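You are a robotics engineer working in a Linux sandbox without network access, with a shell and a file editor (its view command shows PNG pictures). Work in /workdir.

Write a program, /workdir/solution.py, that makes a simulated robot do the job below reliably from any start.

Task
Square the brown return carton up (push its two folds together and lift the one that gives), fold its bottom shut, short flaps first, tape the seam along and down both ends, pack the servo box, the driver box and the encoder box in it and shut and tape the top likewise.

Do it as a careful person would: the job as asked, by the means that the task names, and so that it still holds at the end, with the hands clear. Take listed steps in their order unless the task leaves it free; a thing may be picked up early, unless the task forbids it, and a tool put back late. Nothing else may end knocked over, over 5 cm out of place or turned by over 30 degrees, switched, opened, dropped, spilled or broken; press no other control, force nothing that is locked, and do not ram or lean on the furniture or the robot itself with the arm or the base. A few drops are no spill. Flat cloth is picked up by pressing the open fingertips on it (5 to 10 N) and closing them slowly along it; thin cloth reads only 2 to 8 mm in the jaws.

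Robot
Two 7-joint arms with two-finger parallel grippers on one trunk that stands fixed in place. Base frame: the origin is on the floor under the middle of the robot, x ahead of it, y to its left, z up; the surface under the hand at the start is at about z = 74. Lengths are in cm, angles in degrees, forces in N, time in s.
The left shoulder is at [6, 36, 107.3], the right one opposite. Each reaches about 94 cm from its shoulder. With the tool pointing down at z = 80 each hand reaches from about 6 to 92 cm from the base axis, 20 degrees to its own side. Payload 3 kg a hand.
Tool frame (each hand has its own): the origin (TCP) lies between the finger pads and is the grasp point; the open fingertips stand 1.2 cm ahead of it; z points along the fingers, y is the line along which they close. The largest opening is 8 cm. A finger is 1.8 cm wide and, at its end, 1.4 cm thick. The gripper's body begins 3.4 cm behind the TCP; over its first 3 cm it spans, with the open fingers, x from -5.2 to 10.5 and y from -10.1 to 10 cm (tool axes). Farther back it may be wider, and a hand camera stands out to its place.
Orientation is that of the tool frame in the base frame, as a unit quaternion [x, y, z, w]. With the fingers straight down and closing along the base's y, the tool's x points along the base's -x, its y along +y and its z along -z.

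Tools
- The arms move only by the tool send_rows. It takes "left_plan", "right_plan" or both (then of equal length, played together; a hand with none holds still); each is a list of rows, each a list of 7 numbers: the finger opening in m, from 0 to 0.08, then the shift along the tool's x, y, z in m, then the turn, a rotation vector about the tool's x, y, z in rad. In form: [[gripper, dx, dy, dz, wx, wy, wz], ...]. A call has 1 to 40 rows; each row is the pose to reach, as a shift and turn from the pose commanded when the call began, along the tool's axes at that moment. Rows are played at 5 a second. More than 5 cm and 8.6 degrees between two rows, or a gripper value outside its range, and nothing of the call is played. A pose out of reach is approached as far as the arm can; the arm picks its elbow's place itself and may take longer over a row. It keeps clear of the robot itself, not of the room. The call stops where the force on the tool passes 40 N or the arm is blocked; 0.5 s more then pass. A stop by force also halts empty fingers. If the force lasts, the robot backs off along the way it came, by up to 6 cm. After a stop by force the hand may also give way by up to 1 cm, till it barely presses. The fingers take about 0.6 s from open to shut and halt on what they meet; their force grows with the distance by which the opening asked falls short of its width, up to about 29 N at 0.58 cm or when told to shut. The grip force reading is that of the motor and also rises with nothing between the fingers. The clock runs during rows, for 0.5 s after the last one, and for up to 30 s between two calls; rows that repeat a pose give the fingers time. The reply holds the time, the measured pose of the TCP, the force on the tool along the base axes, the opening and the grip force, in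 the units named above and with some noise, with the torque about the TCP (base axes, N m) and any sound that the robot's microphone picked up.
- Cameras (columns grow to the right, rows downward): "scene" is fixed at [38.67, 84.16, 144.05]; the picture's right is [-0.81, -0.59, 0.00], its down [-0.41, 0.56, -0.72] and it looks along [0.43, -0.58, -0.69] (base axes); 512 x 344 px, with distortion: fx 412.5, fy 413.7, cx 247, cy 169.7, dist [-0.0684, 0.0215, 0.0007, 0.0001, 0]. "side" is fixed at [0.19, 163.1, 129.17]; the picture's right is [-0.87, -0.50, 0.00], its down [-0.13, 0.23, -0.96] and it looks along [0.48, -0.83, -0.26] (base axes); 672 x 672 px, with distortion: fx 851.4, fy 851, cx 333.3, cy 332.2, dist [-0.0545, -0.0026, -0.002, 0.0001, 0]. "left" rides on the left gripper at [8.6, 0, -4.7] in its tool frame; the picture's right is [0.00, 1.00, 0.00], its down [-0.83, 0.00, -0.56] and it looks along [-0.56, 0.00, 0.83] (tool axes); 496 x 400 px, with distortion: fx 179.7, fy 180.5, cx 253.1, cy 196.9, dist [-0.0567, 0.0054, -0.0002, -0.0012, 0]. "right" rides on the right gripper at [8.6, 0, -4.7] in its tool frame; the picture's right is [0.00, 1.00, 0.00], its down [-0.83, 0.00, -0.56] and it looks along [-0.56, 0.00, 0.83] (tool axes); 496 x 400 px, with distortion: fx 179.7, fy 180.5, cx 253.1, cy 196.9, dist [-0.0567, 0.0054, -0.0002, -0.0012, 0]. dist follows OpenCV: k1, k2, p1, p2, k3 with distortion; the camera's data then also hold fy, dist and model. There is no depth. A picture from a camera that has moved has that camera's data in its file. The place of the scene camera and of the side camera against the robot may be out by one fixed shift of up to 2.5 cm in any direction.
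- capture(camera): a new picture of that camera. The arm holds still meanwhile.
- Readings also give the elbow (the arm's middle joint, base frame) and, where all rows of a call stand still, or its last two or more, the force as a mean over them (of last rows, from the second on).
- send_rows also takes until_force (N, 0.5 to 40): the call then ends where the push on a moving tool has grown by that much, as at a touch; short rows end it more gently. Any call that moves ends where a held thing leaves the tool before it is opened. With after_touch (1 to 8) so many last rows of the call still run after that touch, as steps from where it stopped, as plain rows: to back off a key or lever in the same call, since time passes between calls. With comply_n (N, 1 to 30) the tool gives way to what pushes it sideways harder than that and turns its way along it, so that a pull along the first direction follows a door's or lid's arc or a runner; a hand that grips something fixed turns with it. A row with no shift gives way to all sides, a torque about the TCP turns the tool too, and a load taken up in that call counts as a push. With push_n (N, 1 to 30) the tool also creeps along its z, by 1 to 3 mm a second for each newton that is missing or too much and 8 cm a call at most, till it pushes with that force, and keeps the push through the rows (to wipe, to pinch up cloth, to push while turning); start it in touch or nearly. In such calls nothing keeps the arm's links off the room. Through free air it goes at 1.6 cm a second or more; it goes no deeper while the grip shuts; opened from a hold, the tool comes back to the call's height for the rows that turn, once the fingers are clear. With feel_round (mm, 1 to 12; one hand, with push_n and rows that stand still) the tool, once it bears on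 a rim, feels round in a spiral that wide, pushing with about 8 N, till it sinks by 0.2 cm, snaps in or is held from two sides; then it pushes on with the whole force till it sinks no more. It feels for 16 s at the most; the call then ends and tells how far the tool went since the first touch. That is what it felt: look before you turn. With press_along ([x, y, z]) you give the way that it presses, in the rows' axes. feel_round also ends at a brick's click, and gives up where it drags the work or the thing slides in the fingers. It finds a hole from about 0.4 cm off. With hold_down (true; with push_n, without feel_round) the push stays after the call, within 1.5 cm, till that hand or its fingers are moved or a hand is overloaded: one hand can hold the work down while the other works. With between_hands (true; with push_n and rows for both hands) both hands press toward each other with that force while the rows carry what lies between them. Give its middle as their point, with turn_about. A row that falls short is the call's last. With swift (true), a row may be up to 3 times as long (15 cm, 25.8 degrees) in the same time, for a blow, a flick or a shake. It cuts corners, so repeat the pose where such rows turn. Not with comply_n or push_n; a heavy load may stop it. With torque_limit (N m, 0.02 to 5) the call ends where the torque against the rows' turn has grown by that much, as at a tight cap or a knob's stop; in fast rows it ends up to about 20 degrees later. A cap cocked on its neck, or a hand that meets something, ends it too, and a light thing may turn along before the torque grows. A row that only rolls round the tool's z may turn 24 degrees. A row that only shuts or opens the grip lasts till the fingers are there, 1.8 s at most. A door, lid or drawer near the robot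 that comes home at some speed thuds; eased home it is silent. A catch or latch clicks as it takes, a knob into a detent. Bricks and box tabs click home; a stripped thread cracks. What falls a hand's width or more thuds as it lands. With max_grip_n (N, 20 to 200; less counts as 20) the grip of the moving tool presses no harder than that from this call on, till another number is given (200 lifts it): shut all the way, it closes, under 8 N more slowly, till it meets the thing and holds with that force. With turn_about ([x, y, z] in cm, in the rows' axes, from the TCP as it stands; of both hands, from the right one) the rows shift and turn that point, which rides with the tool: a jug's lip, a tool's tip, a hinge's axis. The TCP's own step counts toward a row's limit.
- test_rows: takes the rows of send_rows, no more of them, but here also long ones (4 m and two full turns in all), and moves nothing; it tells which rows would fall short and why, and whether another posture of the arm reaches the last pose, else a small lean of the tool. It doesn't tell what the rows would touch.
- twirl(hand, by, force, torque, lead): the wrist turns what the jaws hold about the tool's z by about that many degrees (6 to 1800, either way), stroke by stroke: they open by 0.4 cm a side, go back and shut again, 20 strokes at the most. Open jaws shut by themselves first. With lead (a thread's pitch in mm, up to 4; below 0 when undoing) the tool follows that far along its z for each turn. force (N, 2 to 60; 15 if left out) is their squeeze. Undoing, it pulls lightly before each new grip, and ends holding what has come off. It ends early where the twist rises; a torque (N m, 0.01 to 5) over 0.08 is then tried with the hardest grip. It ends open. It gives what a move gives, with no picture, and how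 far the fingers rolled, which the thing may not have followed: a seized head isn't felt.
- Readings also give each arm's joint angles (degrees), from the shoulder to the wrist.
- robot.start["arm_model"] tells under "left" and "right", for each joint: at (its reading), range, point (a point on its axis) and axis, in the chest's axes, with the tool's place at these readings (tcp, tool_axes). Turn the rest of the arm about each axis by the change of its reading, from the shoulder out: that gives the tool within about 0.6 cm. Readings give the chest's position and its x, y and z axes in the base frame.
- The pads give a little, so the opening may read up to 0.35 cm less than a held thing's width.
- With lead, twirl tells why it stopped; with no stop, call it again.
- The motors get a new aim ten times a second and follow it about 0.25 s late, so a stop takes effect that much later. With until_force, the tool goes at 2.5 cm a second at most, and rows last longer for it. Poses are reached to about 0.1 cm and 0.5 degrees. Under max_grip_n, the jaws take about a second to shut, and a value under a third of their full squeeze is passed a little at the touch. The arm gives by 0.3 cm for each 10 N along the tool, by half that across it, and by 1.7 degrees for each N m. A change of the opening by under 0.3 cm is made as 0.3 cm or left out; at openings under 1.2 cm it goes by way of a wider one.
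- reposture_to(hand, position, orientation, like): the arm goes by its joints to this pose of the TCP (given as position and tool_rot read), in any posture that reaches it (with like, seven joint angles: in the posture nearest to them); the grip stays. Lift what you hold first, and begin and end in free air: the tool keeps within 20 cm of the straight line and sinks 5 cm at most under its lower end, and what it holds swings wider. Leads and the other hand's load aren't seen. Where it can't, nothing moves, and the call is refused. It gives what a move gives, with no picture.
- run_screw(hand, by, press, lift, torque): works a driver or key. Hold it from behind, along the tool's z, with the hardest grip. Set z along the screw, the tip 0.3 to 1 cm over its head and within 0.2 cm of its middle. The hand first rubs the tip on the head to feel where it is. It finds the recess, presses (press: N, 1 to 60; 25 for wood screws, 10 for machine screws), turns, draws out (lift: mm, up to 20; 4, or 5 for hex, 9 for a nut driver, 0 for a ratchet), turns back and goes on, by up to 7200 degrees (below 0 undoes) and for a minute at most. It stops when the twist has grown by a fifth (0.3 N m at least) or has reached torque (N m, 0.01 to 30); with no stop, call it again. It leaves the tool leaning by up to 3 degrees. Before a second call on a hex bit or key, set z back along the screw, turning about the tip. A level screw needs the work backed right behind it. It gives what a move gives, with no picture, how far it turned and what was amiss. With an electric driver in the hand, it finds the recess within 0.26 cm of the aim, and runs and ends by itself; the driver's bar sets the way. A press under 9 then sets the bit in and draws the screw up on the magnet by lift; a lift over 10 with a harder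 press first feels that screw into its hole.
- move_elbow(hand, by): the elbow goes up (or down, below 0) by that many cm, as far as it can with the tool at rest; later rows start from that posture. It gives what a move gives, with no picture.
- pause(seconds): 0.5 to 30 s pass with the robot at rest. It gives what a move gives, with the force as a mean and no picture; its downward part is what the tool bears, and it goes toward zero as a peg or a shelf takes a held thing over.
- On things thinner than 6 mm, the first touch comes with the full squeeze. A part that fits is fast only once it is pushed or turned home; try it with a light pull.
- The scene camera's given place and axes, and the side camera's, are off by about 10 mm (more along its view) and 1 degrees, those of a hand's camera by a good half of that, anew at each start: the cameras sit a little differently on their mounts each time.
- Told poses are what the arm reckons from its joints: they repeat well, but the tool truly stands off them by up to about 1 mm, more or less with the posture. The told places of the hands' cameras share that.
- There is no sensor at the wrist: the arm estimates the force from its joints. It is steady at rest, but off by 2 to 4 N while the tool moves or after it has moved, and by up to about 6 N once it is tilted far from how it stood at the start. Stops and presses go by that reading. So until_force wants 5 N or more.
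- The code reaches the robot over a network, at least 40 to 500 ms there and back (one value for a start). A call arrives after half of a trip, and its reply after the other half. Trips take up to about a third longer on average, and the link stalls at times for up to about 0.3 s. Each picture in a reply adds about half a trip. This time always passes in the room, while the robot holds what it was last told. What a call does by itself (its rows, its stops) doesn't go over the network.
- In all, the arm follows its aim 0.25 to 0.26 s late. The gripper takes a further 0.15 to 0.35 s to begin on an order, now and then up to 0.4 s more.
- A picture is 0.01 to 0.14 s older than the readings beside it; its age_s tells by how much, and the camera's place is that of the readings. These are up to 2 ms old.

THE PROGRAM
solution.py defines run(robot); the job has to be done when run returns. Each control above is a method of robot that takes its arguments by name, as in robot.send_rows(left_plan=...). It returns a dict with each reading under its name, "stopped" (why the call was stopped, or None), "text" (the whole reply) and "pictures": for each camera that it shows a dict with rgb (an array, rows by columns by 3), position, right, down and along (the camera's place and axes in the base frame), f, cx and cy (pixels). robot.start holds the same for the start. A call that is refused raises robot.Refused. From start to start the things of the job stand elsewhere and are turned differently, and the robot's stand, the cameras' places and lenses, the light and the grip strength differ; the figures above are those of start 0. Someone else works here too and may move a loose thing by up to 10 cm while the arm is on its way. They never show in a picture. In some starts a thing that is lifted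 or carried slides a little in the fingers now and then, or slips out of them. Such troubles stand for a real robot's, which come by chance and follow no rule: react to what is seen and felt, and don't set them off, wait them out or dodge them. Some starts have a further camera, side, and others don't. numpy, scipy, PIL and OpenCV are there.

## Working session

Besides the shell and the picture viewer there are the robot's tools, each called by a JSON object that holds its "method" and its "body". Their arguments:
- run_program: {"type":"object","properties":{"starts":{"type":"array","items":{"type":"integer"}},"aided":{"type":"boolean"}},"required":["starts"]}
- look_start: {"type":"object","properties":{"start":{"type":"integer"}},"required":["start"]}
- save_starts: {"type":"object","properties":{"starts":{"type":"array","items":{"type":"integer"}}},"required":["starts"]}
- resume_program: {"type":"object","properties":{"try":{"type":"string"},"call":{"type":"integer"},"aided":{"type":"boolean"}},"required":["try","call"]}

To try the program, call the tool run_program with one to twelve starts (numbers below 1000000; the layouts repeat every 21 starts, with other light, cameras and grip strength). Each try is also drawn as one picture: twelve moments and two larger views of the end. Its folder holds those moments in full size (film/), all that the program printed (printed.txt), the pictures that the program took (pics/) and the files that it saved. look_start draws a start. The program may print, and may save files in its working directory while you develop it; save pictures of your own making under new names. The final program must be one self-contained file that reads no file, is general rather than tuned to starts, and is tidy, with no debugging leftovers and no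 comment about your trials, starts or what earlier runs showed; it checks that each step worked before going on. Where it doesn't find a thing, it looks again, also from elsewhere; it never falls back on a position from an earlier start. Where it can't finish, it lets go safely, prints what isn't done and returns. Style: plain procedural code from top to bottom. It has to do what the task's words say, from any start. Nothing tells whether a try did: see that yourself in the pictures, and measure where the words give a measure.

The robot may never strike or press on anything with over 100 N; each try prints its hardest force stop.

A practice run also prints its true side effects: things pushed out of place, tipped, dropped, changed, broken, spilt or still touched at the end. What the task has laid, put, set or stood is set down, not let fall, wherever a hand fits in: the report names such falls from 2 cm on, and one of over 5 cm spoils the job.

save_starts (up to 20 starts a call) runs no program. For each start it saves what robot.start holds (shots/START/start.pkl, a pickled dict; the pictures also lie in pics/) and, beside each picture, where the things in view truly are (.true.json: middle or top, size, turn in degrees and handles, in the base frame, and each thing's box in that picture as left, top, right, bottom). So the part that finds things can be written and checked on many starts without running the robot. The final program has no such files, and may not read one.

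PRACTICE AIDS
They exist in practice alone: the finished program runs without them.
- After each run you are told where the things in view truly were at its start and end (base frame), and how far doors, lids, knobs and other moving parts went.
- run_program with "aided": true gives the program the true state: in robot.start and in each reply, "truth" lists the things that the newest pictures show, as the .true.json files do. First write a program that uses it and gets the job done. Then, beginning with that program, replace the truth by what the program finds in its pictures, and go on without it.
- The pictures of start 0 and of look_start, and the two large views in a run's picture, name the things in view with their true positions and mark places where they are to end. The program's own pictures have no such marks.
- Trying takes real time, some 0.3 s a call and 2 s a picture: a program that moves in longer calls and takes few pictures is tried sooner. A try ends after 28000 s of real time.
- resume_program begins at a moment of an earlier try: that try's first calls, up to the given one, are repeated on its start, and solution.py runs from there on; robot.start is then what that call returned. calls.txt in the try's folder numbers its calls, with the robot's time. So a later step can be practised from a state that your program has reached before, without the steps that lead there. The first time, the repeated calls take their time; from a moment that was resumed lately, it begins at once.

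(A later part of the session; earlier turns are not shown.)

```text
truly, at the start (base frame, cm): brown return carton middle [74.4, 26.5, 74.2], turned -102.0 degrees; servo box middle [82.9, 61.6, 76.1], turned 24.0 degrees; brown return carton inside top [70.5, 27.3, 81.3], turned -102.0 degrees; driver box middle [77.1, 45.1, 75.5], turned 27.0 degrees; encoder box middle [81.8, -26.1, 75.7], turned -163.0 degrees; brown return carton right bottom flap middle [63.4, 11.4, 74.4], turned to -0.0 degrees (shut 90.0, open 0.0); brown return carton back bottom flap middle [63.6, 14.4, 75.1], turned to 0.0 degrees (shut 90.0, open 0.0); brown return carton left bottom flap middle [67.4, 31.0, 74.8], turned to 0.0 degrees (shut 90.0, open 0.0); brown return carton front bottom flap middle [66.5, 28.1, 74.2], turned to 0.0 degrees (shut 90.0, open 0.0); brown return carton back wall middle [71.6, 12.8, 75.1], turned to 178.0 degrees (shut 90.0, open 0.0); brown return carton left wall middle [75.0, 29.4, 74.8], turned to 2.0 degrees (shut 90.0, open 0.0); brown return carton back top flap middle [79.6, 11.1, 75.1], turned to 0.0 degrees (shut 90.0, open 0.0)
truly, at the end (base frame, cm): brown return carton middle [75.4, 17.8, 78.7], turned -91.0 degrees; servo box middle [69.0, 24.5, 76.8], turned -2.0 degrees; brown return carton inside top [68.2, 17.9, 74.8], turned -91.0 degrees; driver box middle [68.8, 11.8, 76.2], turned 178.0 degrees; encoder box middle [68.8, 17.1, 76.2], turned -2.0 degrees; brown return carton left top flap middle [68.3, 24.7, 82.9], turned to 90.0 degrees (shut 90.0, open 0.0); brown return carton left wall middle [68.4, 28.2, 78.7], turned to 91.1 degrees (shut 90.0, open 0.0); brown return carton back top flap middle [64.6, 18.3,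 83.3], turned to 90.3 degrees (shut 90.0, open 0.0); brown return carton front top flap middle [71.8, 17.8, 83.3], turned to 90.3 degrees (shut 90.0, open 0.0); brown return carton back wall middle [61.0, 18.3, 78.7], turned to 88.9 degrees (shut 90.0, open 0.0); brown return carton left bottom flap middle [68.3, 24.7, 74.5], turned to 89.7 degrees (shut 90.0, open 0.0); brown return carton back bottom flap middle [64.6, 18.3, 74.2], turned to 90.0 degrees (shut 90.0, open 0.0); brown return carton right top flap middle [68.2, 11.4, 82.9], turned to 90.0 degrees (shut 90.0, open 0.0); brown return carton right wall middle [68.0, 7.9, 78.7], turned to 91.1 degrees (shut 90.0, open 0.0); brown return carton front bottom flap middle [71.8, 17.8, 74.2], turned to 90.0 degrees (shut 90.0, open 0.0)
truly, parts that move: brown return carton right bottom flap turns from 90 (shut) to 0 (open) degrees: -0 at the start, -0 to 156 on the way, 89.7 at the end; brown return carton back bottom flap turns from 90 (shut) to 0 (open) degrees: 0 at the start, 0 to 90.7 on the way, 90 at the end; brown return carton left bottom flap turns from 90 (shut) to 0 (open) degrees: 0 at the start, 0 to 159.9 on the way, 89.7 at the end; brown return carton front bottom flap turns from 90 (shut) to 0 (open) degrees: 0 at the start, 0 to 90.6 on the way, 90 at the end; brown return carton back wall turns from 90 (shut) to 0 (open) degrees: 178 at the start, 45 to 178 on the way, 88.9 at the end; brown return carton left wall turns from 90 (shut) to 0 (open) degrees: 2 at the start, 2 to 135 on the way, 91.1 at the end; brown return carton back top flap turns from 90 (shut) to 0 (open) degrees: 0 at the start, -107 to 90.4 on the way, 90.3 at the end; brown return carton left top flap turns from 90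 (shut) to 0 (open) degrees: 0 at the start, -137.9 to 122.9 on the way, 90 at the end
While 8: 213 stopped in row 6 (right hand): the held thing left the tool; the comma
DONE

start 204: the program ran to its end; ended at 1341 s after 460 calls; force stops 0; side effects: none; picture: runs/098_start204/film.png
truly, at the start (base frame, cm): brown return carton middle [72.3, 36.0, 74.2], turned -90.0 degrees; servo box middle [62.4, 60.4, 76.1], turned -167.0 degrees; brown return carton inside top [68.3, 36.0, 81.3], turned -90.0 degrees; driver box middle [81.2, 57.5, 75.5], turned 130.0 degrees; encoder box middle [63.4, -12.8, 75.7], turned -80.0 degrees; brown return carton left bottom flap middle [64.5, 39.0, 74.8], turned to 0.0 degrees (shut 90.0, open 0.0); brown return carton front bottom flap middle [64.2, 36.0, 74.2], turned to 0.0 degrees (shut 90.0, open 0.0); brown return carton left wall middle [72.3, 39.0, 74.8], turned to 2.0 degrees (shut 90.0, open 0.0); brown return carton right bottom flap middle [64.5, 19.0, 74.4], turned to -0.0 degrees (shut 90.0, open 0.0); brown return carton back bottom flap middle [64.2, 22.0, 75.1], turned to 0.0 degrees (shut 90.0, open 0.0); red tape gun middle [75.2, 2.4, 76.9], turned 2.0 degrees; brown return carton left top flap middle [80.0, 39.0, 74.8], turned to 0.0 degrees (shut 90.0, open 0.0); brown return carton front top flap middle [80.4, 36.0, 74.2], turned to 0.0 degrees (shut 90.0, open 0.0); brown return carton back wall middle [72.3, 22.0, 75.1], turned to 178.0 degrees (shut 90.0, open 0.0)
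truly, at the end (base frame, cm): brown return carton middle [70.6, 24.1, 78.7], turned -92.0 degrees; servo box middle [64.1, 30.6, 76.8], turned -2.0 degrees; brown return carton inside top [63.4, 24.3, 74.8], turned -92.0 degrees; driver box middle [63.9, 18.0, 76.2], turned -2.0 degrees; encoder box middle [63.9, 23.7, 76.0], turned -1.0 degrees; brown return carton left top flap middle [63.6, 30.8, 82.9], turned to 90.0 degrees (shut 90.0, open 0.0); brown return carton left wall middle [63.7, 34.4, 78.7], turned to 89.4 degrees (shut 90.0, open 0.0); brown return carton back top flap middle [59.8, 24.3, 83.3], turned to 90.3 degrees (shut 90.0, open 0.0); brown return carton front top flap middle [67.0, 24.2, 83.3], turned to 90.2 degrees (shut 90.0, open 0.0); brown return carton back wall middle [56.2, 24.4, 78.7], turned to 90.6 degrees (shut 90.0, open 0.0); brown return carton left bottom flap middle [63.6, 30.8, 74.5], turned to 89.7 degrees (shut 90.0, open 0.0); brown return carton right top flap middle [63.2, 17.6, 82.9], turned to 90.0 degrees (shut 90.0, open 0.0); brown return carton back bottom flap middle [59.8, 24.3, 74.2], turned to 90.0 degrees (shut 90.0, open 0.0); brown return carton front bottom flap middle [67.0, 24.2, 74.2], turned to 90.0 degrees (shut 90.0, open 0.0); brown return carton right wall middle [63.1, 14.0, 78.7], turned to 89.4 degrees (shut 90.0, open 0.0); brown return carton right bottom flap middle [63.2, 17.6, 74.5], turned to 89.7 degrees (shut 90.0, open 0.0)
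truly, parts that move: brown return carton left bottom flap turns from 90 (shut) to 0 (open) degrees: 0 at the start, 0 to 157.4 on the way, 89.7 at the end; brown return carton front bottom flap turns from 90 (shut) to 0 (open) degrees: 0 at the start, 0 to 90.5 on the way, 90 at the end; brown return carton left wall turns from 90 (shut) to 0 (open) degrees: 2 at the start, 2 to 132.8 on the way, 89.4 at the end; brown return carton right bottom flap turns from 90 (shut) to 0 (open) degrees: -0 at the start, -0 to 155.3 on the way, 89.7 at the end; brown return carton back bottom flap turns from 90 (shut) to 0 (open) degrees: 0 at the start, 0 to 90.6 on the way, 90 at the end; brown return carton left top flap turns from 90 (shut) to 0 (open) degrees: 0 at the start, -136.4 to 122.8 on the way, 90 at the end; brown return carton front top flap turns from 90 (shut) to 0 (open) degrees: 0 at the start, -97 to 90.2 on the way, 90.2 at the end; brown return carton back wall turns from 90 (shut) to 0 (open) degrees: 178 at the start, 47.2 to 178 on the way, 90.6 at the end
DONE

start 205: the program ran to its end; ended at 1338 s after 468 calls; force stops 0; side effects: none; picture: runs/098_start205/film.png
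truly, at the start (base frame, cm): brown return carton middle [75.5, 30.0, 74.2], turned -121.0 degrees; servo box middle [69.2, 50.2, 76.1], turned -92.0 degrees; brown return carton inside top [72.2, 32.1, 81.3], turned -121.0 degrees; driver box middle [85.0, 48.6, 75.5], turned -164.0 degrees; encoder box middle [64.6, -15.6, 75.7], turned -53.0 degrees; red tape gun middle [76.6, 0.0, 76.9], turned 3.0 degrees; brown return carton right wall middle [66.7, 15.5, 74.4], turned to 2.0 degrees (shut 90.0, open 0.0); brown return carton right top flap middle [73.3, 11.5, 74.4], turned to -0.0 degrees (shut 90.0, open 0.0); brown return carton back wall middle [68.2, 18.1, 75.1], turned to 178.0 degrees (shut 90.0, open 0.0); brown return carton back top flap middle [75.2, 13.8, 75.1], turned to 0.0 degrees (shut 90.0, open 0.0); brown return carton right bottom flap middle [60.1, 19.5, 74.4], turned to -0.0 degrees (shut 90.0, open 0.0); brown return carton back bottom flap middle [61.3, 22.3, 75.1], turned to 0.0 degrees (shut 90.0, open 0.0); brown return carton left bottom flap middle [70.5, 36.6, 74.8], turned to 0.0 degrees (shut 90.0, open 0.0); brown return carton front bottom flap middle [68.6, 34.3, 74.2], turned to 0.0 degrees (shut 90.0, open 0.0)
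truly, at the end (base frame, cm): brown return carton middle [70.6, 21.8, 78.7], turned -92.0 degrees; servo box middle [64.2, 28.5, 76.8], turned 178.0 degrees; brown return carton inside top [63.5, 22.1, 74.8], turned -92.0 degrees; driver box middle [63.6, 16.2, 76.2], turned 179.0 degrees; encoder box middle [63.9, 21.4, 76.2], turned -2.0 degrees; brown return carton left top flap middle [63.6, 28.8, 82.9], turned to 90.0 degrees (shut 90.0, open 0.0); brown return carton left wall middle [63.8, 32.4, 78.7], turned to 90.9 degrees (shut 90.0, open 0.0); brown return carton back top flap middle [59.8, 22.4, 83.3], turned to 90.3 degrees (shut 90.0, open 0.0); brown return carton front top flap middle [67.1, 22.0, 83.3], turned to 90.3 degrees (shut 90.0, open 0.0); brown return carton back wall middle [56.3, 22.5, 78.7], turned to 89.1 degrees (shut 90.0, open 0.0); brown return carton left bottom flap middle [63.6, 28.8, 74.5], turned to 89.7 degrees (shut 90.0, open 0.0); brown return carton right top flap middle [63.3, 15.6, 82.9], turned to 90.0 degrees (shut 90.0, open 0.0); brown return carton back bottom flap middle [59.8, 22.4, 74.2], turned to 90.0 degrees (shut 90.0, open 0.0); brown return carton front bottom flap middle [67.1, 22.0, 74.2], turned to 90.0 degrees (shut 90.0, open 0.0); brown return carton right wall middle [63.1, 12.0, 78.7], turned to 90.9 degrees (shut 90.0, open 0.0); brown return carton right bottom flap middle [63.3, 15.6, 74.5], turned to 89.7 degrees (shut 90.0, open 0.0)
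truly, parts that move: brown return carton right wall turns from 90 (shut) to 0 (open) degrees: 2 at the start, 2 to 131.5 on the way, 90.9 at the end; brown return carton right top flap turns from 90 (shut) to 0 (open) degrees: -0 at the start, -139.2 to 127.1 on the way, 90 at the end; brown return carton back wall turns from 90 (shut) to 0 (open) degrees: 178 at the start, 48.5 to 178 on the way, 89.1 at the end; brown return carton back top flap turns from 90 (shut) to 0 (open) degrees: 0 at the start, -106.9 to 90.3 on the way, 90.3 at the end; brown return carton right bottom flap turns from 90 (shut) to 0 (open) degrees: -0 at the start, -0 to 159.5 on the way, 89.7 at the end; brown return carton back bottom flap turns from 90 (shut) to 0 (open) degrees: 0 at the start, 0 to 90.7 on the way, 90 at the end; brown return carton left bottom flap turns from 90 (shut) to 0 (open) degrees: 0 at the start, 0 to 159 on the way, 89.7 at the end; brown return carton front bottom flap turns from 90 (shut) to 0 (open) degrees: 0 at the start, 0 to 90.7 on the way, 90 at the end
While 8: 223 stopped in row 4 (right hand): the held thing left the tool; the comma
DONE

start 206: the program ran to its end; ended at 1344 s after 493 calls; force stops 0; side effects: none; picture: runs/098_start206/film.png
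truly, at the start (base frame, cm): brown return carton middle [70.8, 38.4, 74.2], turned -112.0 degrees; servo box middle [61.6, 70.7, 76.1], turned 102.0 degrees; brown return carton inside top [67.1, 39.9, 81.3], turned -112.0 degrees; driver box middle [83.3, 67.5, 75.5], turned 32.0 degrees; encoder box middle [63.0, -22.4, 75.7], turned -22.0 degrees; brown return carton right bottom flap middle [57.3, 25.5, 74.4], turned to -0.0 degrees (shut 90.0, open 0.0); brown return carton right wall middle [64.5, 22.6, 74.4], turned to 2.0 degrees (shut 90.0, open 0.0); brown return carton back bottom flap middle [58.1, 28.4, 75.1], turned to 0.0 degrees (shut 90.0, open 0.0); brown return carton back wall middle [65.6, 25.4, 75.1], turned to 178.0 degrees (shut 90.0, open 0.0); red tape gun middle [74.4, 5.4, 76.9], turned 3.0 degrees; brown return carton front bottom flap middle [63.2, 41.4, 74.2], turned to 0.0 degrees (shut 90.0, open 0.0); brown return carton left bottom flap middle [64.7, 44.1, 74.8], turned to 0.0 degrees (shut 90.0, open 0.0); brown return carton back top flap middle [73.2, 22.4, 75.1], turned to 0.0 degrees (shut 90.0, open 0.0); brown return carton left wall middle [71.9, 41.2, 74.8], turned to 2.0 degrees (shut 90.0, open 0.0)
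truly, at the end (base frame, cm): brown return carton middle [70.9, 27.0, 78.7], turned -93.0 degrees; servo box middle [64.8, 33.8, 76.8], turned -3.0 degrees; brown return carton inside top [63.8, 27.3, 74.8], turned -93.0 degrees; driver box middle [64.5, 21.1, 76.2], turned -3.0 degrees; encoder box middle [64.5, 26.8, 76.0], turned 178.0 degrees; brown return carton left top flap middle [64.1, 33.9, 82.9], turned to 89.8 degrees (shut 90.0, open 0.0); brown return carton left wall middle [64.2, 37.4, 78.7], turned to 89.3 degrees (shut 90.0, open 0.0); brown return carton back top flap middle [60.1, 27.4, 83.3], turned to 90.1 degrees (shut 90.0, open 0.0); brown return carton front top flap middle [67.4, 27.2, 83.3], turned to 90.1 degrees (shut 90.0, open 0.0); brown return carton back wall middle [56.6, 27.5, 78.7], turned to 90.7 degrees (shut 90.0, open 0.0); brown return carton left bottom flap middle [64.1, 33.9, 74.5], turned to 89.7 degrees (shut 90.0, open 0.0); brown return carton right top flap middle [63.4, 20.7, 82.9], turned to 89.8 degrees (shut 90.0, open 0.0); brown return carton back bottom flap middle [60.1, 27.4, 74.2], turned to 90.0 degrees (shut 90.0, open 0.0); brown return carton front bottom flap middle [67.4, 27.2, 74.2], turned to 90.0 degrees (shut 90.0, open 0.0); brown return carton right wall middle [63.3, 17.1, 78.7], turned to 89.3 degrees (shut 90.0, open 0.0); brown return carton right bottom flap middle [63.4, 20.7, 74.5], turned to 89.7 degrees (shut 90.0, open 0.0)
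truly, parts that move: brown return carton right bottom flap turns from 90 (shut) to 0 (open) degrees: -0 at the start, -0 to 156.8 on the way, 89.7 at the end; brown return carton right wall turns from 90 (shut) to 0 (open) degrees: 2 at the start, 2 to 131.5 on the way, 89.3 at the end; brown return carton back bottom flap turns from 90 (shut) to 0 (open) degrees: 0 at the start, 0 to 90.2 on the way, 90 at the end; brown return carton back wall turns from 90 (shut) to 0 (open) degrees: 178 at the start, 48.5 to 178 on the way, 90.7 at the end; brown return carton front bottom flap turns from 90 (shut) to 0 (open) degrees: 0 at the start, 0 to 90.1 on the way, 90 at the end; brown return carton left bottom flap turns from 90 (shut) to 0 (open) degrees: 0 at the start, 0 to 158 on the way, 89.7 at the end; brown return carton back top flap turns from 90 (shut) to 0 (open) degrees: 0 at the start, -104.8 to 90.1 on the way, 90.1 at the end; brown return carton left wall turns from 90 (shut) to 0 (open) degrees: 2 at the start, 2 to 131.5 on the way, 89.3 at the end
While 13: 304 the driver box has been moved
While 13: 320 stopped in row 5 (left hand): the held thing left the tool; the comman
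DONE

start 207: the program ran to its end; ended at 1163 s after 454 calls; force stops 0; side effects: none; picture: runs/098_start207/film.png
truly, at the start (base frame, cm): brown return carton middle [72.3, 36.0, 74.2], turned -90.0 degrees; servo box middle [71.1, 73.2, 76.1], turned -125.0 degrees; brown return carton inside top [68.3, 36.0, 81.3], turned -90.0 degrees; driver box middle [70.1, 57.4, 75.5], turned 20.0 degrees; encoder box middle [64.6, -15.7, 75.7], turned -48.0 degrees; red tape gun middle [75.2, 2.4, 76.9], turned 2.0 degrees; brown return carton right bottom flap middle [64.5, 19.0, 74.4], turned to -0.0 degrees (shut 90.0, open 0.0); brown return carton back bottom flap middle [64.2, 22.0, 75.1], turned to 0.0 degrees (shut 90.0, open 0.0); brown return carton back wall middle [72.3, 22.0, 75.1], turned to 178.0 degrees (shut 90.0, open 0.0); brown return carton left bottom flap middle [64.5, 39.0, 74.8], turned to 0.0 degrees (shut 90.0, open 0.0); brown return carton back top flap middle [80.4, 22.0, 75.1], turned to 0.0 degrees (shut 90.0, open 0.0); brown return carton front bottom flap middle [64.2, 36.0, 74.2], turned to 0.0 degrees (shut 90.0, open 0.0)
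truly, at the end (base frame, cm): brown return carton middle [70.1, 24.3, 78.7], turned -92.0 degrees; servo box middle [63.4, 31.3, 76.8], turned 179.0 degrees; brown return carton inside top [63.0, 24.6, 74.8], turned -92.0 degrees; driver box middle [63.4, 18.6, 76.2], turned 180.0 degrees; encoder box middle [63.8, 24.2, 76.0], turned -2.0 degrees; brown return carton left top flap middle [63.2, 31.2, 82.9], turned to 89.6 degrees (shut 90.0, open 0.0); brown return carton left wall middle [63.3, 34.7, 78.7], turned to 89.8 degrees (shut 90.0, open 0.0); brown return carton back top flap middle [59.3, 24.7, 83.4], turned to 88.8 degrees (shut 90.0, open 0.0); brown return carton front top flap middle [66.6, 24.4, 83.4], turned to 88.9 degrees (shut 90.0, open 0.0); brown return carton back wall middle [55.8, 24.8, 78.7], turned to 90.2 degrees (shut 90.0, open 0.0); brown return carton left bottom flap middle [63.2, 31.2, 74.5], turned to 89.7 degrees (shut 90.0, open 0.0); brown return carton right top flap middle [62.7, 17.9, 82.9], turned to 89.6 degrees (shut 90.0, open 0.0); brown return carton back bottom flap middle [59.3, 24.7, 74.2], turned to 90.0 degrees (shut 90.0, open 0.0); brown return carton front bottom flap middle [66.6, 24.4, 74.2], turned to 90.0 degrees (shut 90.0, open 0.0); brown return carton right wall middle [62.6, 14.4, 78.7], turned to 89.8 degrees (shut 90.0, open 0.0); brown return carton right bottom flap middle [62.7, 17.9, 74.5], turned to 89.7 degrees (shut 90.0, open 0.0)
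truly, parts that move: brown return carton right bottom flap turns from 90 (shut) to 0 (open) degrees: -0 at the start, -0 to 155.7 on the way, 89.7 at the end; brown return carton back bottom flap turns from 90 (shut) to 0 (open) degrees: 0 at the start, 0 to 90.1 on the way, 90 at the end; brown return carton back wall turns from 90 (shut) to 0 (open) degrees: 178 at the start, 48.7 to 178 on the way, 90.2 at the end; brown return carton left bottom flap turns from 90 (shut) to 0 (open) degrees: 0 at the start, 0 to 157.3 on the way, 89.7 at the end; brown return carton back top flap turns from 90 (shut) to 0 (open) degrees: 0 at the start, -108.2 to 88.8 on the way, 88.8 at the end; brown return carton front bottom flap turns from 90 (shut) to 0 (open) degrees: 0 at the start, 0 to 90 on the way, 90 at the end; brown return carton left wall turns from 90 (shut) to 0 (open) degrees: 2 at the start, 2 to 131.3 on the way, 89.8 at the end; brown return carton left top flap turns from 90 (shut) to 0 (open) degrees: 0 at the start, -136.6 to 123.1 on the way, 89.6 at the end
While 12: 263 the servo box has been moved
DONE

start 208: the program ran to its end; ended at 1199 s after 421 calls; force stops 0; side effects: none; picture: runs/098_start208/film.png
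truly, at the start (base frame, cm): brown return carton middle [65.7, 34.4, 74.2], turned -72.0 degrees; servo box middle [61.9, 66.1, 76.1], turned -133.0 degrees; brown return carton inside top [62.0, 33.1, 81.3], turned -72.0 degrees; driver box middle [83.2, 45.7, 75.5], turned -131.0 degrees; encoder box middle [65.7, -16.8, 75.7], turned 45.0 degrees; brown return carton back bottom flap middle [62.3, 18.6, 75.1], turned to 0.0 degrees (shut 90.0, open 0.0); brown return carton right bottom flap middle [63.6, 15.8, 74.4], turned to -0.0 degrees (shut 90.0, open 0.0); brown return carton left bottom flap middle [57.4, 34.8, 74.8], turned to 0.0 degrees (shut 90.0, open 0.0); red tape gun middle [71.7, 1.5, 76.9], turned -1.0 degrees; brown return carton right wall middle [71.0, 18.2, 74.4], turned to 2.0 degrees (shut 90.0, open 0.0); brown return carton back wall middle [70.1, 21.1, 75.1], turned to 178.0 degrees (shut 90.0, open 0.0); brown return carton front bottom flap middle [58.0, 31.9, 74.2], turned to 0.0 degrees (shut 90.0, open 0.0); brown return carton left wall middle [64.8, 37.2, 74.8], turned to 2.0 degrees (shut 90.0, open 0.0); brown return carton left top flap middle [72.1, 39.6, 74.8], turned to 0.0 degrees (shut 90.0, open 0.0); brown return carton back top flap middle [77.8, 23.6, 75.1], turned to 0.0 degrees (shut 90.0, open 0.0); brown return carton front top flap middle [73.4, 36.9, 74.2], turned to 0.0 degrees (shut 90.0, open 0.0)
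truly, at the end (base frame, cm): brown return carton middle [70.7, 23.2, 78.7], turned -93.0 degrees; servo box middle [64.3, 30.5, 76.8], turned 178.0 degrees; brown return carton inside top [63.5, 23.5, 74.8], turned -93.0 degrees; driver box middle [63.8, 17.6, 76.2], turned 177.0 degrees; encoder box middle [63.9, 23.0, 76.2], turned 178.0 degrees; brown return carton left top flap middle [63.8, 30.2, 82.9], turned to 89.9 degrees (shut 90.0, open 0.0); brown return carton left wall middle [64.0, 33.8, 78.7], turned to 91.0 degrees (shut 90.0, open 0.0); brown return carton back top flap middle [59.9, 23.9, 83.3], turned to 90.1 degrees (shut 90.0, open 0.0); brown return carton front top flap middle [67.1, 23.3, 83.3], turned to 90.2 degrees (shut 90.0, open 0.0); brown return carton back wall middle [56.4, 24.1, 78.7], turned to 89.0 degrees (shut 90.0, open 0.0); brown return carton left bottom flap middle [63.8, 30.2, 74.5], turned to 89.7 degrees (shut 90.0, open 0.0); brown return carton right top flap middle [63.3, 17.0, 82.9], turned to 89.9 degrees (shut 90.0, open 0.0); brown return carton back bottom flap middle [59.9, 23.9, 74.2], turned to 90.0 degrees (shut 90.0, open 0.0); brown return carton front bottom flap middle [67.1, 23.3, 74.2], turned to 90.0 degrees (shut 90.0, open 0.0); brown return carton right wall middle [63.1, 13.4, 78.7], turned to 91.0 degrees (shut 90.0, open 0.0); red tape gun middle [71.9, 1.6, 76.9], turned -1.0 degrees
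truly, parts that move: brown return carton back bottom flap turns from 90 (shut) to 0 (open) degrees: 0 at the start, 0 to 90.6 on the way, 90 at the end; brown return carton right bottom flap turns from 90 (shut) to 0 (open) degrees: -0 at the start, -0 to 155 on the way, 89.7 at the end; brown return carton left bottom flap turns from 90 (shut) to 0 (open) degrees: 0 at the start, 0 to 158 on the way, 89.7 at the end; brown return carton right wall turns from 90 (shut) to 0 (open) degrees: 2 at the start, 2 to 131.7 on the way, 91 at the end; brown return carton back wall turns from 90 (shut) to 0 (open) degrees: 178 at the start, 48.3 to 178 on the way, 89 at the end; brown return carton front bottom flap turns from 90 (shut) to 0 (open) degrees: 0 at the start, 0 to 90.5 on the way, 90 at the end; brown return carton left wall turns from 90 (shut) to 0 (open) degrees: 2 at the start, 2 to 131.7 on the way, 91 at the end; brown return carton left top flap turns from 90 (shut) to 0 (open) degrees: 0 at the start, -138.4 to 122.9 on the way, 89.9 at the end
DONE

start 209: the program ran to its end; ended at 1346 s after 505 calls; force stops 0; side effects: none; picture: runs/098_start209/film.png
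truly, at the start (base frame, cm): brown return carton middle [76.1, 34.1, 74.2], turned 141.0 degrees; servo box middle [76.7, 67.7, 76.1], turned 133.0 degrees; brown return carton inside top [78.6, 37.2, 81.3], turned 141.0 degrees; driver box middle [62.9, 64.1, 75.5], turned -41.0 degrees; encoder box middle [61.5, -13.4, 75.7], turned -143.0 degrees; red tape gun middle [76.4, 7.3, 76.9], turned 22.0 degrees; brown return carton back top flap middle [60.1, 36.6, 75.1], turned to 0.0 degrees (shut 90.0, open 0.0); brown return carton front top flap middle [71.0, 27.8, 74.2], turned to 0.0 degrees (shut 90.0, open 0.0); brown return carton left top flap middle [73.6, 26.2, 74.8], turned to 0.0 degrees (shut 90.0, open 0.0); brown return carton right top flap middle [58.0, 38.8, 74.4], turned to -0.0 degrees (shut 90.0, open 0.0)
truly, at the end (base frame, cm): brown return carton middle [70.4, 29.3, 78.7], turned -92.0 degrees; servo box middle [63.9, 36.1, 76.8], turned 178.0 degrees; brown return carton inside top [63.2, 29.6, 74.8], turned -92.0 degrees; driver box middle [63.5, 23.4, 76.2], turned 178.0 degrees; encoder box middle [63.7, 28.6, 76.2], turned -2.0 degrees; brown return carton left top flap middle [63.5, 36.1, 82.9], turned to 89.7 degrees (shut 90.0, open 0.0); brown return carton back top flap middle [59.6, 29.5, 83.3], turned to 89.8 degrees (shut 90.0, open 0.0); brown return carton left wall middle [63.5, 39.7, 78.7], turned to 89.3 degrees (shut 90.0, open 0.0); brown return carton front top flap middle [66.8, 29.4, 83.3], turned to 89.8 degrees (shut 90.0, open 0.0); brown return carton back wall middle [56.0, 29.7, 78.7], turned to 90.7 degrees (shut 90.0, open 0.0); brown return carton right top flap middle [62.9, 22.9, 82.9], turned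 to 89.7 degrees (shut 90.0, open 0.0); brown return carton left bottom flap middle [63.5, 36.1, 74.5], turned to 89.7 degrees (shut 90.0, open 0.0); brown return carton back bottom flap middle [59.6, 29.5, 74.2], turned to 90.0 degrees (shut 90.0, open 0.0); brown return carton front bottom flap middle [66.8, 29.4, 74.2], turned to 90.0 degrees (shut 90.0, open 0.0); brown return carton right wall middle [62.8, 19.3, 78.7], turned to 89.3 degrees (shut 90.0, open 0.0)
truly, parts that move: brown return carton back top flap turns from 90 (shut) to 0 (open) degrees: 0 at the start, -104.9 to 89.8 on the way, 89.8 at the end; brown return carton front top flap turns from 90 (shut) to 0 (open) degrees: 0 at the start, -99.2 to 89.8 on the way, 89.8 at the end; brown return carton left top flap turns from 90 (shut) to 0 (open) degrees: 0 at the start, -137.4 to 122.8 on the way, 89.7 at the end; brown return carton right top flap turns from 90 (shut) to 0 (open) degrees: -0 at the start, -135.7 to 128.4 on the way, 89.7 at the end; brown return carton back wall turns from 90 (shut) to 0 (open) degrees: 178 at the start, 48.9 to 178 on the way, 90.7 at the end; brown return carton back bottom flap turns from 90 (shut) to 0 (open) degrees: 0 at the start, 0 to 90.6 on the way, 90 at the end; brown return carton left wall turns from 90 (shut) to 0 (open) degrees: 2 at the start, 2 to 131.1 on the way, 89.3 at the end; brown return carton front bottom flap turns from 90 (shut) to 0 (open) degrees: 0 at the start, 0 to 90.6 on the way, 90 at the end
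While 12: 300 stopped in row 4 (left hand): the held thing left the tool; the comman
DONE

start 217: the program ran to its end; ended at 1499 s after 538 calls; force stops 0; side effects: none; picture: runs/098_start217/film.png
truly, at the start (base frame, cm): brown return carton middle [73.1, 33.3, 74.2], turned -113.0 degrees; servo box middle [63.8, 52.3, 76.1], turned 94.0 degrees; brown return carton inside top [69.5, 34.8, 81.3], turned -113.0 degrees; driver box middle [79.0, 62.4, 75.5], turned 155.0 degrees; encoder box middle [80.3, -22.4, 75.7], turned -132.0 degrees; red tape gun middle [72.2, -3.6, 76.9], turned -1.0 degrees; brown return carton right bottom flap middle [59.3, 20.7, 74.4], turned to -0.0 degrees (shut 90.0, open 0.0); brown return carton right wall middle [66.4, 17.6, 74.4], turned to 2.0 degrees (shut 90.0, open 0.0); brown return carton back bottom flap middle [60.2, 23.6, 75.1], turned to 0.0 degrees (shut 90.0, open 0.0); brown return carton back wall middle [67.6, 20.4, 75.1], turned to 178.0 degrees (shut 90.0, open 0.0); brown return carton right top flap middle [73.6, 14.6, 74.4], turned to -0.0 degrees (shut 90.0, open 0.0); brown return carton back top flap middle [75.1, 17.2, 75.1], turned to 0.0 degrees (shut 90.0, open 0.0); brown return carton front bottom flap middle [65.7, 36.5, 74.2], turned to 0.0 degrees (shut 90.0, open 0.0); brown return carton left bottom flap middle [67.2, 39.1, 74.8], turned to 0.0 degrees (shut 90.0, open 0.0)
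truly, at the end (base frame, cm): brown return carton middle [70.5, 18.4, 78.7], turned -92.0 degrees; servo box middle [64.3, 25.1, 76.8], turned -1.0 degrees; brown return carton inside top [63.4, 18.6, 74.8], turned -92.0 degrees; driver box middle [63.8, 12.5, 76.2], turned -1.0 degrees; encoder box middle [64.2, 18.1, 76.0], turned -2.0 degrees; brown return carton left top flap middle [63.6, 25.2, 82.9], turned to 89.8 degrees (shut 90.0, open 0.0); brown return carton left wall middle [63.7, 28.7, 78.7], turned to 89.4 degrees (shut 90.0, open 0.0); brown return carton back top flap middle [59.7, 18.6, 83.3], turned to 90.2 degrees (shut 90.0, open 0.0); brown return carton front top flap middle [67.0, 18.5, 83.3], turned to 90.1 degrees (shut 90.0, open 0.0); brown return carton left bottom flap middle [63.6, 25.2, 74.5], turned to 89.7 degrees (shut 90.0, open 0.0); brown return carton back wall middle [56.2, 18.8, 78.7], turned to 90.6 degrees (shut 90.0, open 0.0); red tape gun middle [72.3, -3.4, 76.9], turned -1.0 degrees; brown return carton right top flap middle [63.1, 12.0, 82.9], turned to 89.8 degrees (shut 90.0, open 0.0); brown return carton back bottom flap middle [59.7, 18.6, 74.2], turned to 90.0 degrees (shut 90.0, open 0.0); brown return carton front bottom flap middle [67.0, 18.5, 74.2], turned to 90.0 degrees (shut 90.0, open 0.0); brown return carton right wall middle [63.0, 8.4, 78.7], turned to 89.4 degrees (shut 90.0, open 0.0)
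truly, parts that move: brown return carton right bottom flap turns from 90 (shut) to 0 (open) degrees: -0 at the start, -0 to 154.4 on the way, 89.7 at the end; brown return carton right wall turns from 90 (shut) to 0 (open) degrees: 2 at the start, 2 to 131.7 on the way, 89.4 at the end; brown return carton back bottom flap turns from 90 (shut) to 0 (open) degrees: 0 at the start, 0 to 90.4 on the way, 90 at the end; brown return carton back wall turns from 90 (shut) to 0 (open) degrees: 178 at the start, 48.3 to 178 on the way, 90.6 at the end; brown return carton right top flap turns from 90 (shut) to 0 (open) degrees: -0 at the start, -138 to 124.5 on the way, 89.8 at the end; brown return carton back top flap turns from 90 (shut) to 0 (open) degrees: 0 at the start, -107 to 90.2 on the way, 90.2 at the end; brown return carton front bottom flap turns from 90 (shut) to 0 (open) degrees: 0 at the start, 0 to 90.6 on the way, 90 at the end; brown return carton left bottom flap turns from 90 (shut) to 0 (open) degrees: 0 at the start, 0 to 159.8 on the way, 89.7 at the end
While 12: 289 stopped in row 6 (left hand): the held thing left the tool; the comman
While 13: 363 stopped in row 19 (left hand): the held thing left the tool; the comma
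DONE

start 219: the program ran to its end; ended at 1142 s after 464 calls; force stops 0; side effects: none; picture: runs/098_start219/film.png
truly, at the start (base frame, cm): brown return carton middle [70.8, 41.8, 74.2], turned -88.0 degrees; servo box middle [69.0, 61.1, 76.1], turned -105.0 degrees; brown return carton inside top [66.8, 41.6, 81.3], turned -88.0 degrees; driver box middle [69.5, 71.5, 75.5], turned 174.0 degrees; encoder box middle [67.8, -16.4, 75.7], turned -87.0 degrees; red tape gun middle [72.3, 4.1, 76.9], turned -10.0 degrees; brown return carton right bottom flap middle [63.7, 24.5, 74.4], turned to -0.0 degrees (shut 90.0, open 0.0); brown return carton back bottom flap middle [63.2, 27.5, 75.1], turned to 0.0 degrees (shut 90.0, open 0.0); brown return carton left bottom flap middle [62.9, 44.5, 74.8], turned to 0.0 degrees (shut 90.0, open 0.0); brown return carton front bottom flap middle [62.6, 41.5, 74.2], turned to 0.0 degrees (shut 90.0, open 0.0); brown return carton right wall middle [71.4, 24.8, 74.4], turned to 2.0 degrees (shut 90.0, open 0.0); brown return carton back wall middle [71.3, 27.8, 75.1], turned to 178.0 degrees (shut 90.0, open 0.0)
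truly, at the end (base frame, cm): brown return carton middle [70.5, 25.9, 78.7], turned -93.0 degrees; servo box middle [64.1, 32.9, 76.8], turned 177.0 degrees; brown return carton inside top [63.3, 26.2, 74.8], turned -93.0 degrees; driver box middle [63.5, 20.2, 76.2], turned -2.0 degrees; encoder box middle [63.9, 25.8, 76.1], turned -2.0 degrees; brown return carton left top flap middle [63.6, 32.8, 82.9], turned to 89.7 degrees (shut 90.0, open 0.0); brown return carton left wall middle [63.8, 36.4, 78.7], turned to 90.1 degrees (shut 90.0, open 0.0); brown return carton back top flap middle [59.7, 26.4, 83.3], turned to 90.0 degrees (shut 90.0, open 0.0); brown return carton front top flap middle [67.0, 26.0, 83.3], turned to 90.0 degrees (shut 90.0, open 0.0); brown return carton back wall middle [56.2, 26.6, 78.7], turned to 89.9 degrees (shut 90.0, open 0.0); brown return carton left bottom flap middle [63.6, 32.8, 74.5], turned to 89.7 degrees (shut 90.0, open 0.0); brown return carton right top flap middle [63.0, 19.6, 82.9], turned to 89.7 degrees (shut 90.0, open 0.0); brown return carton back bottom flap middle [59.7, 26.4, 74.2], turned to 90.0 degrees (shut 90.0, open 0.0); brown return carton front bottom flap middle [67.0, 26.0, 74.2], turned to 90.0 degrees (shut 90.0, open 0.0); brown return carton right wall middle [62.8, 16.1, 78.7], turned to 90.1 degrees (shut 90.0, open 0.0); brown return carton right bottom flap middle [63.0, 19.6, 74.5], turned to 89.7 degrees (shut 90.0, open 0.0)
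truly, parts that move: brown return carton right bottom flap turns from 90 (shut) to 0 (open) degrees: -0 at the start, -0 to 159.1 on the way, 89.7 at the end; brown return carton back bottom flap turns from 90 (shut) to 0 (open) degrees: 0 at the start, 0 to 90.8 on the way, 90 at the end; brown return carton left bottom flap turns from 90 (shut) to 0 (open) degrees: 0 at the start, 0 to 160.2 on the way, 89.7 at the end; brown return carton front bottom flap turns from 90 (shut) to 0 (open) degrees: 0 at the start, 0 to 90.6 on the way, 90 at the end; brown return carton right wall turns from 90 (shut) to 0 (open) degrees: 2 at the start, 2 to 131.3 on the way, 90.1 at the end; brown return carton back wall turns from 90 (shut) to 0 (open) degrees: 178 at the start, 48.7 to 178 on the way, 89.9 at the end; brown return carton left wall turns from 90 (shut) to 0 (open) degrees: 2 at the start, 2 to 131.3 on the way, 90.1 at the end; brown return carton left top flap turns from 90 (shut) to 0 (open) degrees: 0 at the start, -137.8 to 122.9 on the way, 89.7 at the end
While 12: 265 stopped in row 8 (left hand): the held thing left the tool; the comman
DONE
```

```bash
cd /workdir; dev/sm 098; grep -n "lw=13[0-9]" runs/098_start203/log.txt | cut -c1-200
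```

```text
098_start200 17 t=1095 bot50 slide 0.2 slides 4 grip 29.5
098_start201 17 t=1130 enc65 slide 0.4 slides 4 grip 26.2
  E@3   found encoder box [ 63.22 -19.  ] -32 s0.70 err [0.22 0.5 ] 4.0
  E@14   found inside driver box [ 63.7  10.2 178.7] s0.85 err [0.12 1.16] -0.3
098_start202 17 t=1106 penc53 slide 0.2 slides 4 grip 24.1
098_start203 17 t=1178 enc58 penc54 tap66 bot50 slide 0.7 slides 4 grip 41.0
  T@8 call 213: 8 213 stopped in row 6 (right hand): the held thing left the tool; the commanded pose is now the measu
098_start204 17 t=1341 bot50 slide 0.2 slides 5 grip 34.2
  E@8   carton bottom [63.91 20.51] 113 sh-5 s0.50 [] err [-0.41 -0.31] -6.0 true [95, 95, 91, 90]
098_start205 17 t=1338  slide 1.6 slides 4 grip 39.0
  T@8 call 223: 8 223 stopped in row 4 (right hand): the held thing left the tool; the commanded pose is now the measu
098_start206 17 t=1344 bot33 top52 pdri12 slide 0.3 slides 6 grip 33.6
  E@8   carton bottom [62.97 20.31] 109 sh-5 s0.33 [] err [-1.83 -1.03] -14.7 true [95, 94, 90, 90]
  T@13 call 303: 13 304 the driver box has been moved
  T@13 call 320: 13 320 stopped in row 5 (left hand): the held thing left the tool; the commanded pose is now the measu
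  E@14   found inside driver box [ 64.2   9.7 180.4] s0.89 err [0.13 0.93] 0.4
098_start207 17 t=1163 bot51 pser11 slide 0.3 slides 4 grip 30.3
  E@5   carton open [64.31 18.31] 91 sh-66 s0.58 [] err [0.3 0.7] 0.3
  T@12 call 262: 12 263 the servo box has been moved
098_start208 17 t=1199  slide 0.3 slides 4 grip 45.4
098_start209 17 t=1346  slide 0.2 slides 5 grip 40.3
  E@5   carton open [63.42 17.28] 90 sh-66 s0.59 [] err [0.02 0.66] -0.2
  T@12 call 300: 12 300 stopped in row 4 (left hand): the held thing left the tool; the commanded pose is now the measu
098_start217 17 t=1499  slide 0.3 slides 4 grip 23.0
  T@12 call 289: 12 289 stopped in row 6 (left hand): the held thing left the tool; the commanded pose is now the measu
  T@13 call 363: 13 363 stopped in row 19 (left hand): the held thing left the tool; the commanded pose is now the meas
098_start219 17 t=1142 bot49 top51 ser67 pdri62 slide 1.2 slides 4 grip 42.4
  E@12   found servo box [68.65 61.19] -109 s0.67 err [-0.35  0.09] -3.8
  S@12 265 pack:1007 L67.7, ng left the tool; the commanded pose is now the measured one
  T@12 call 265: 12 265 stopped in row 8 (left hand): the held thing left the tool; the commanded pose is now the measu
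  E@13   found driver box [69.22 71.47] 170 s0.73 err [-0.28 -0.03] -3.7
98:112 sweep:1166 L68.4,27.5,81.0 F-1,7,-4 o4.00 q-50,62,52 R68.1,10.3,88.0 F-1,-4,-0 o4.00 | C68.0,14.8,78.0_y-91_t16 lw=135  
```

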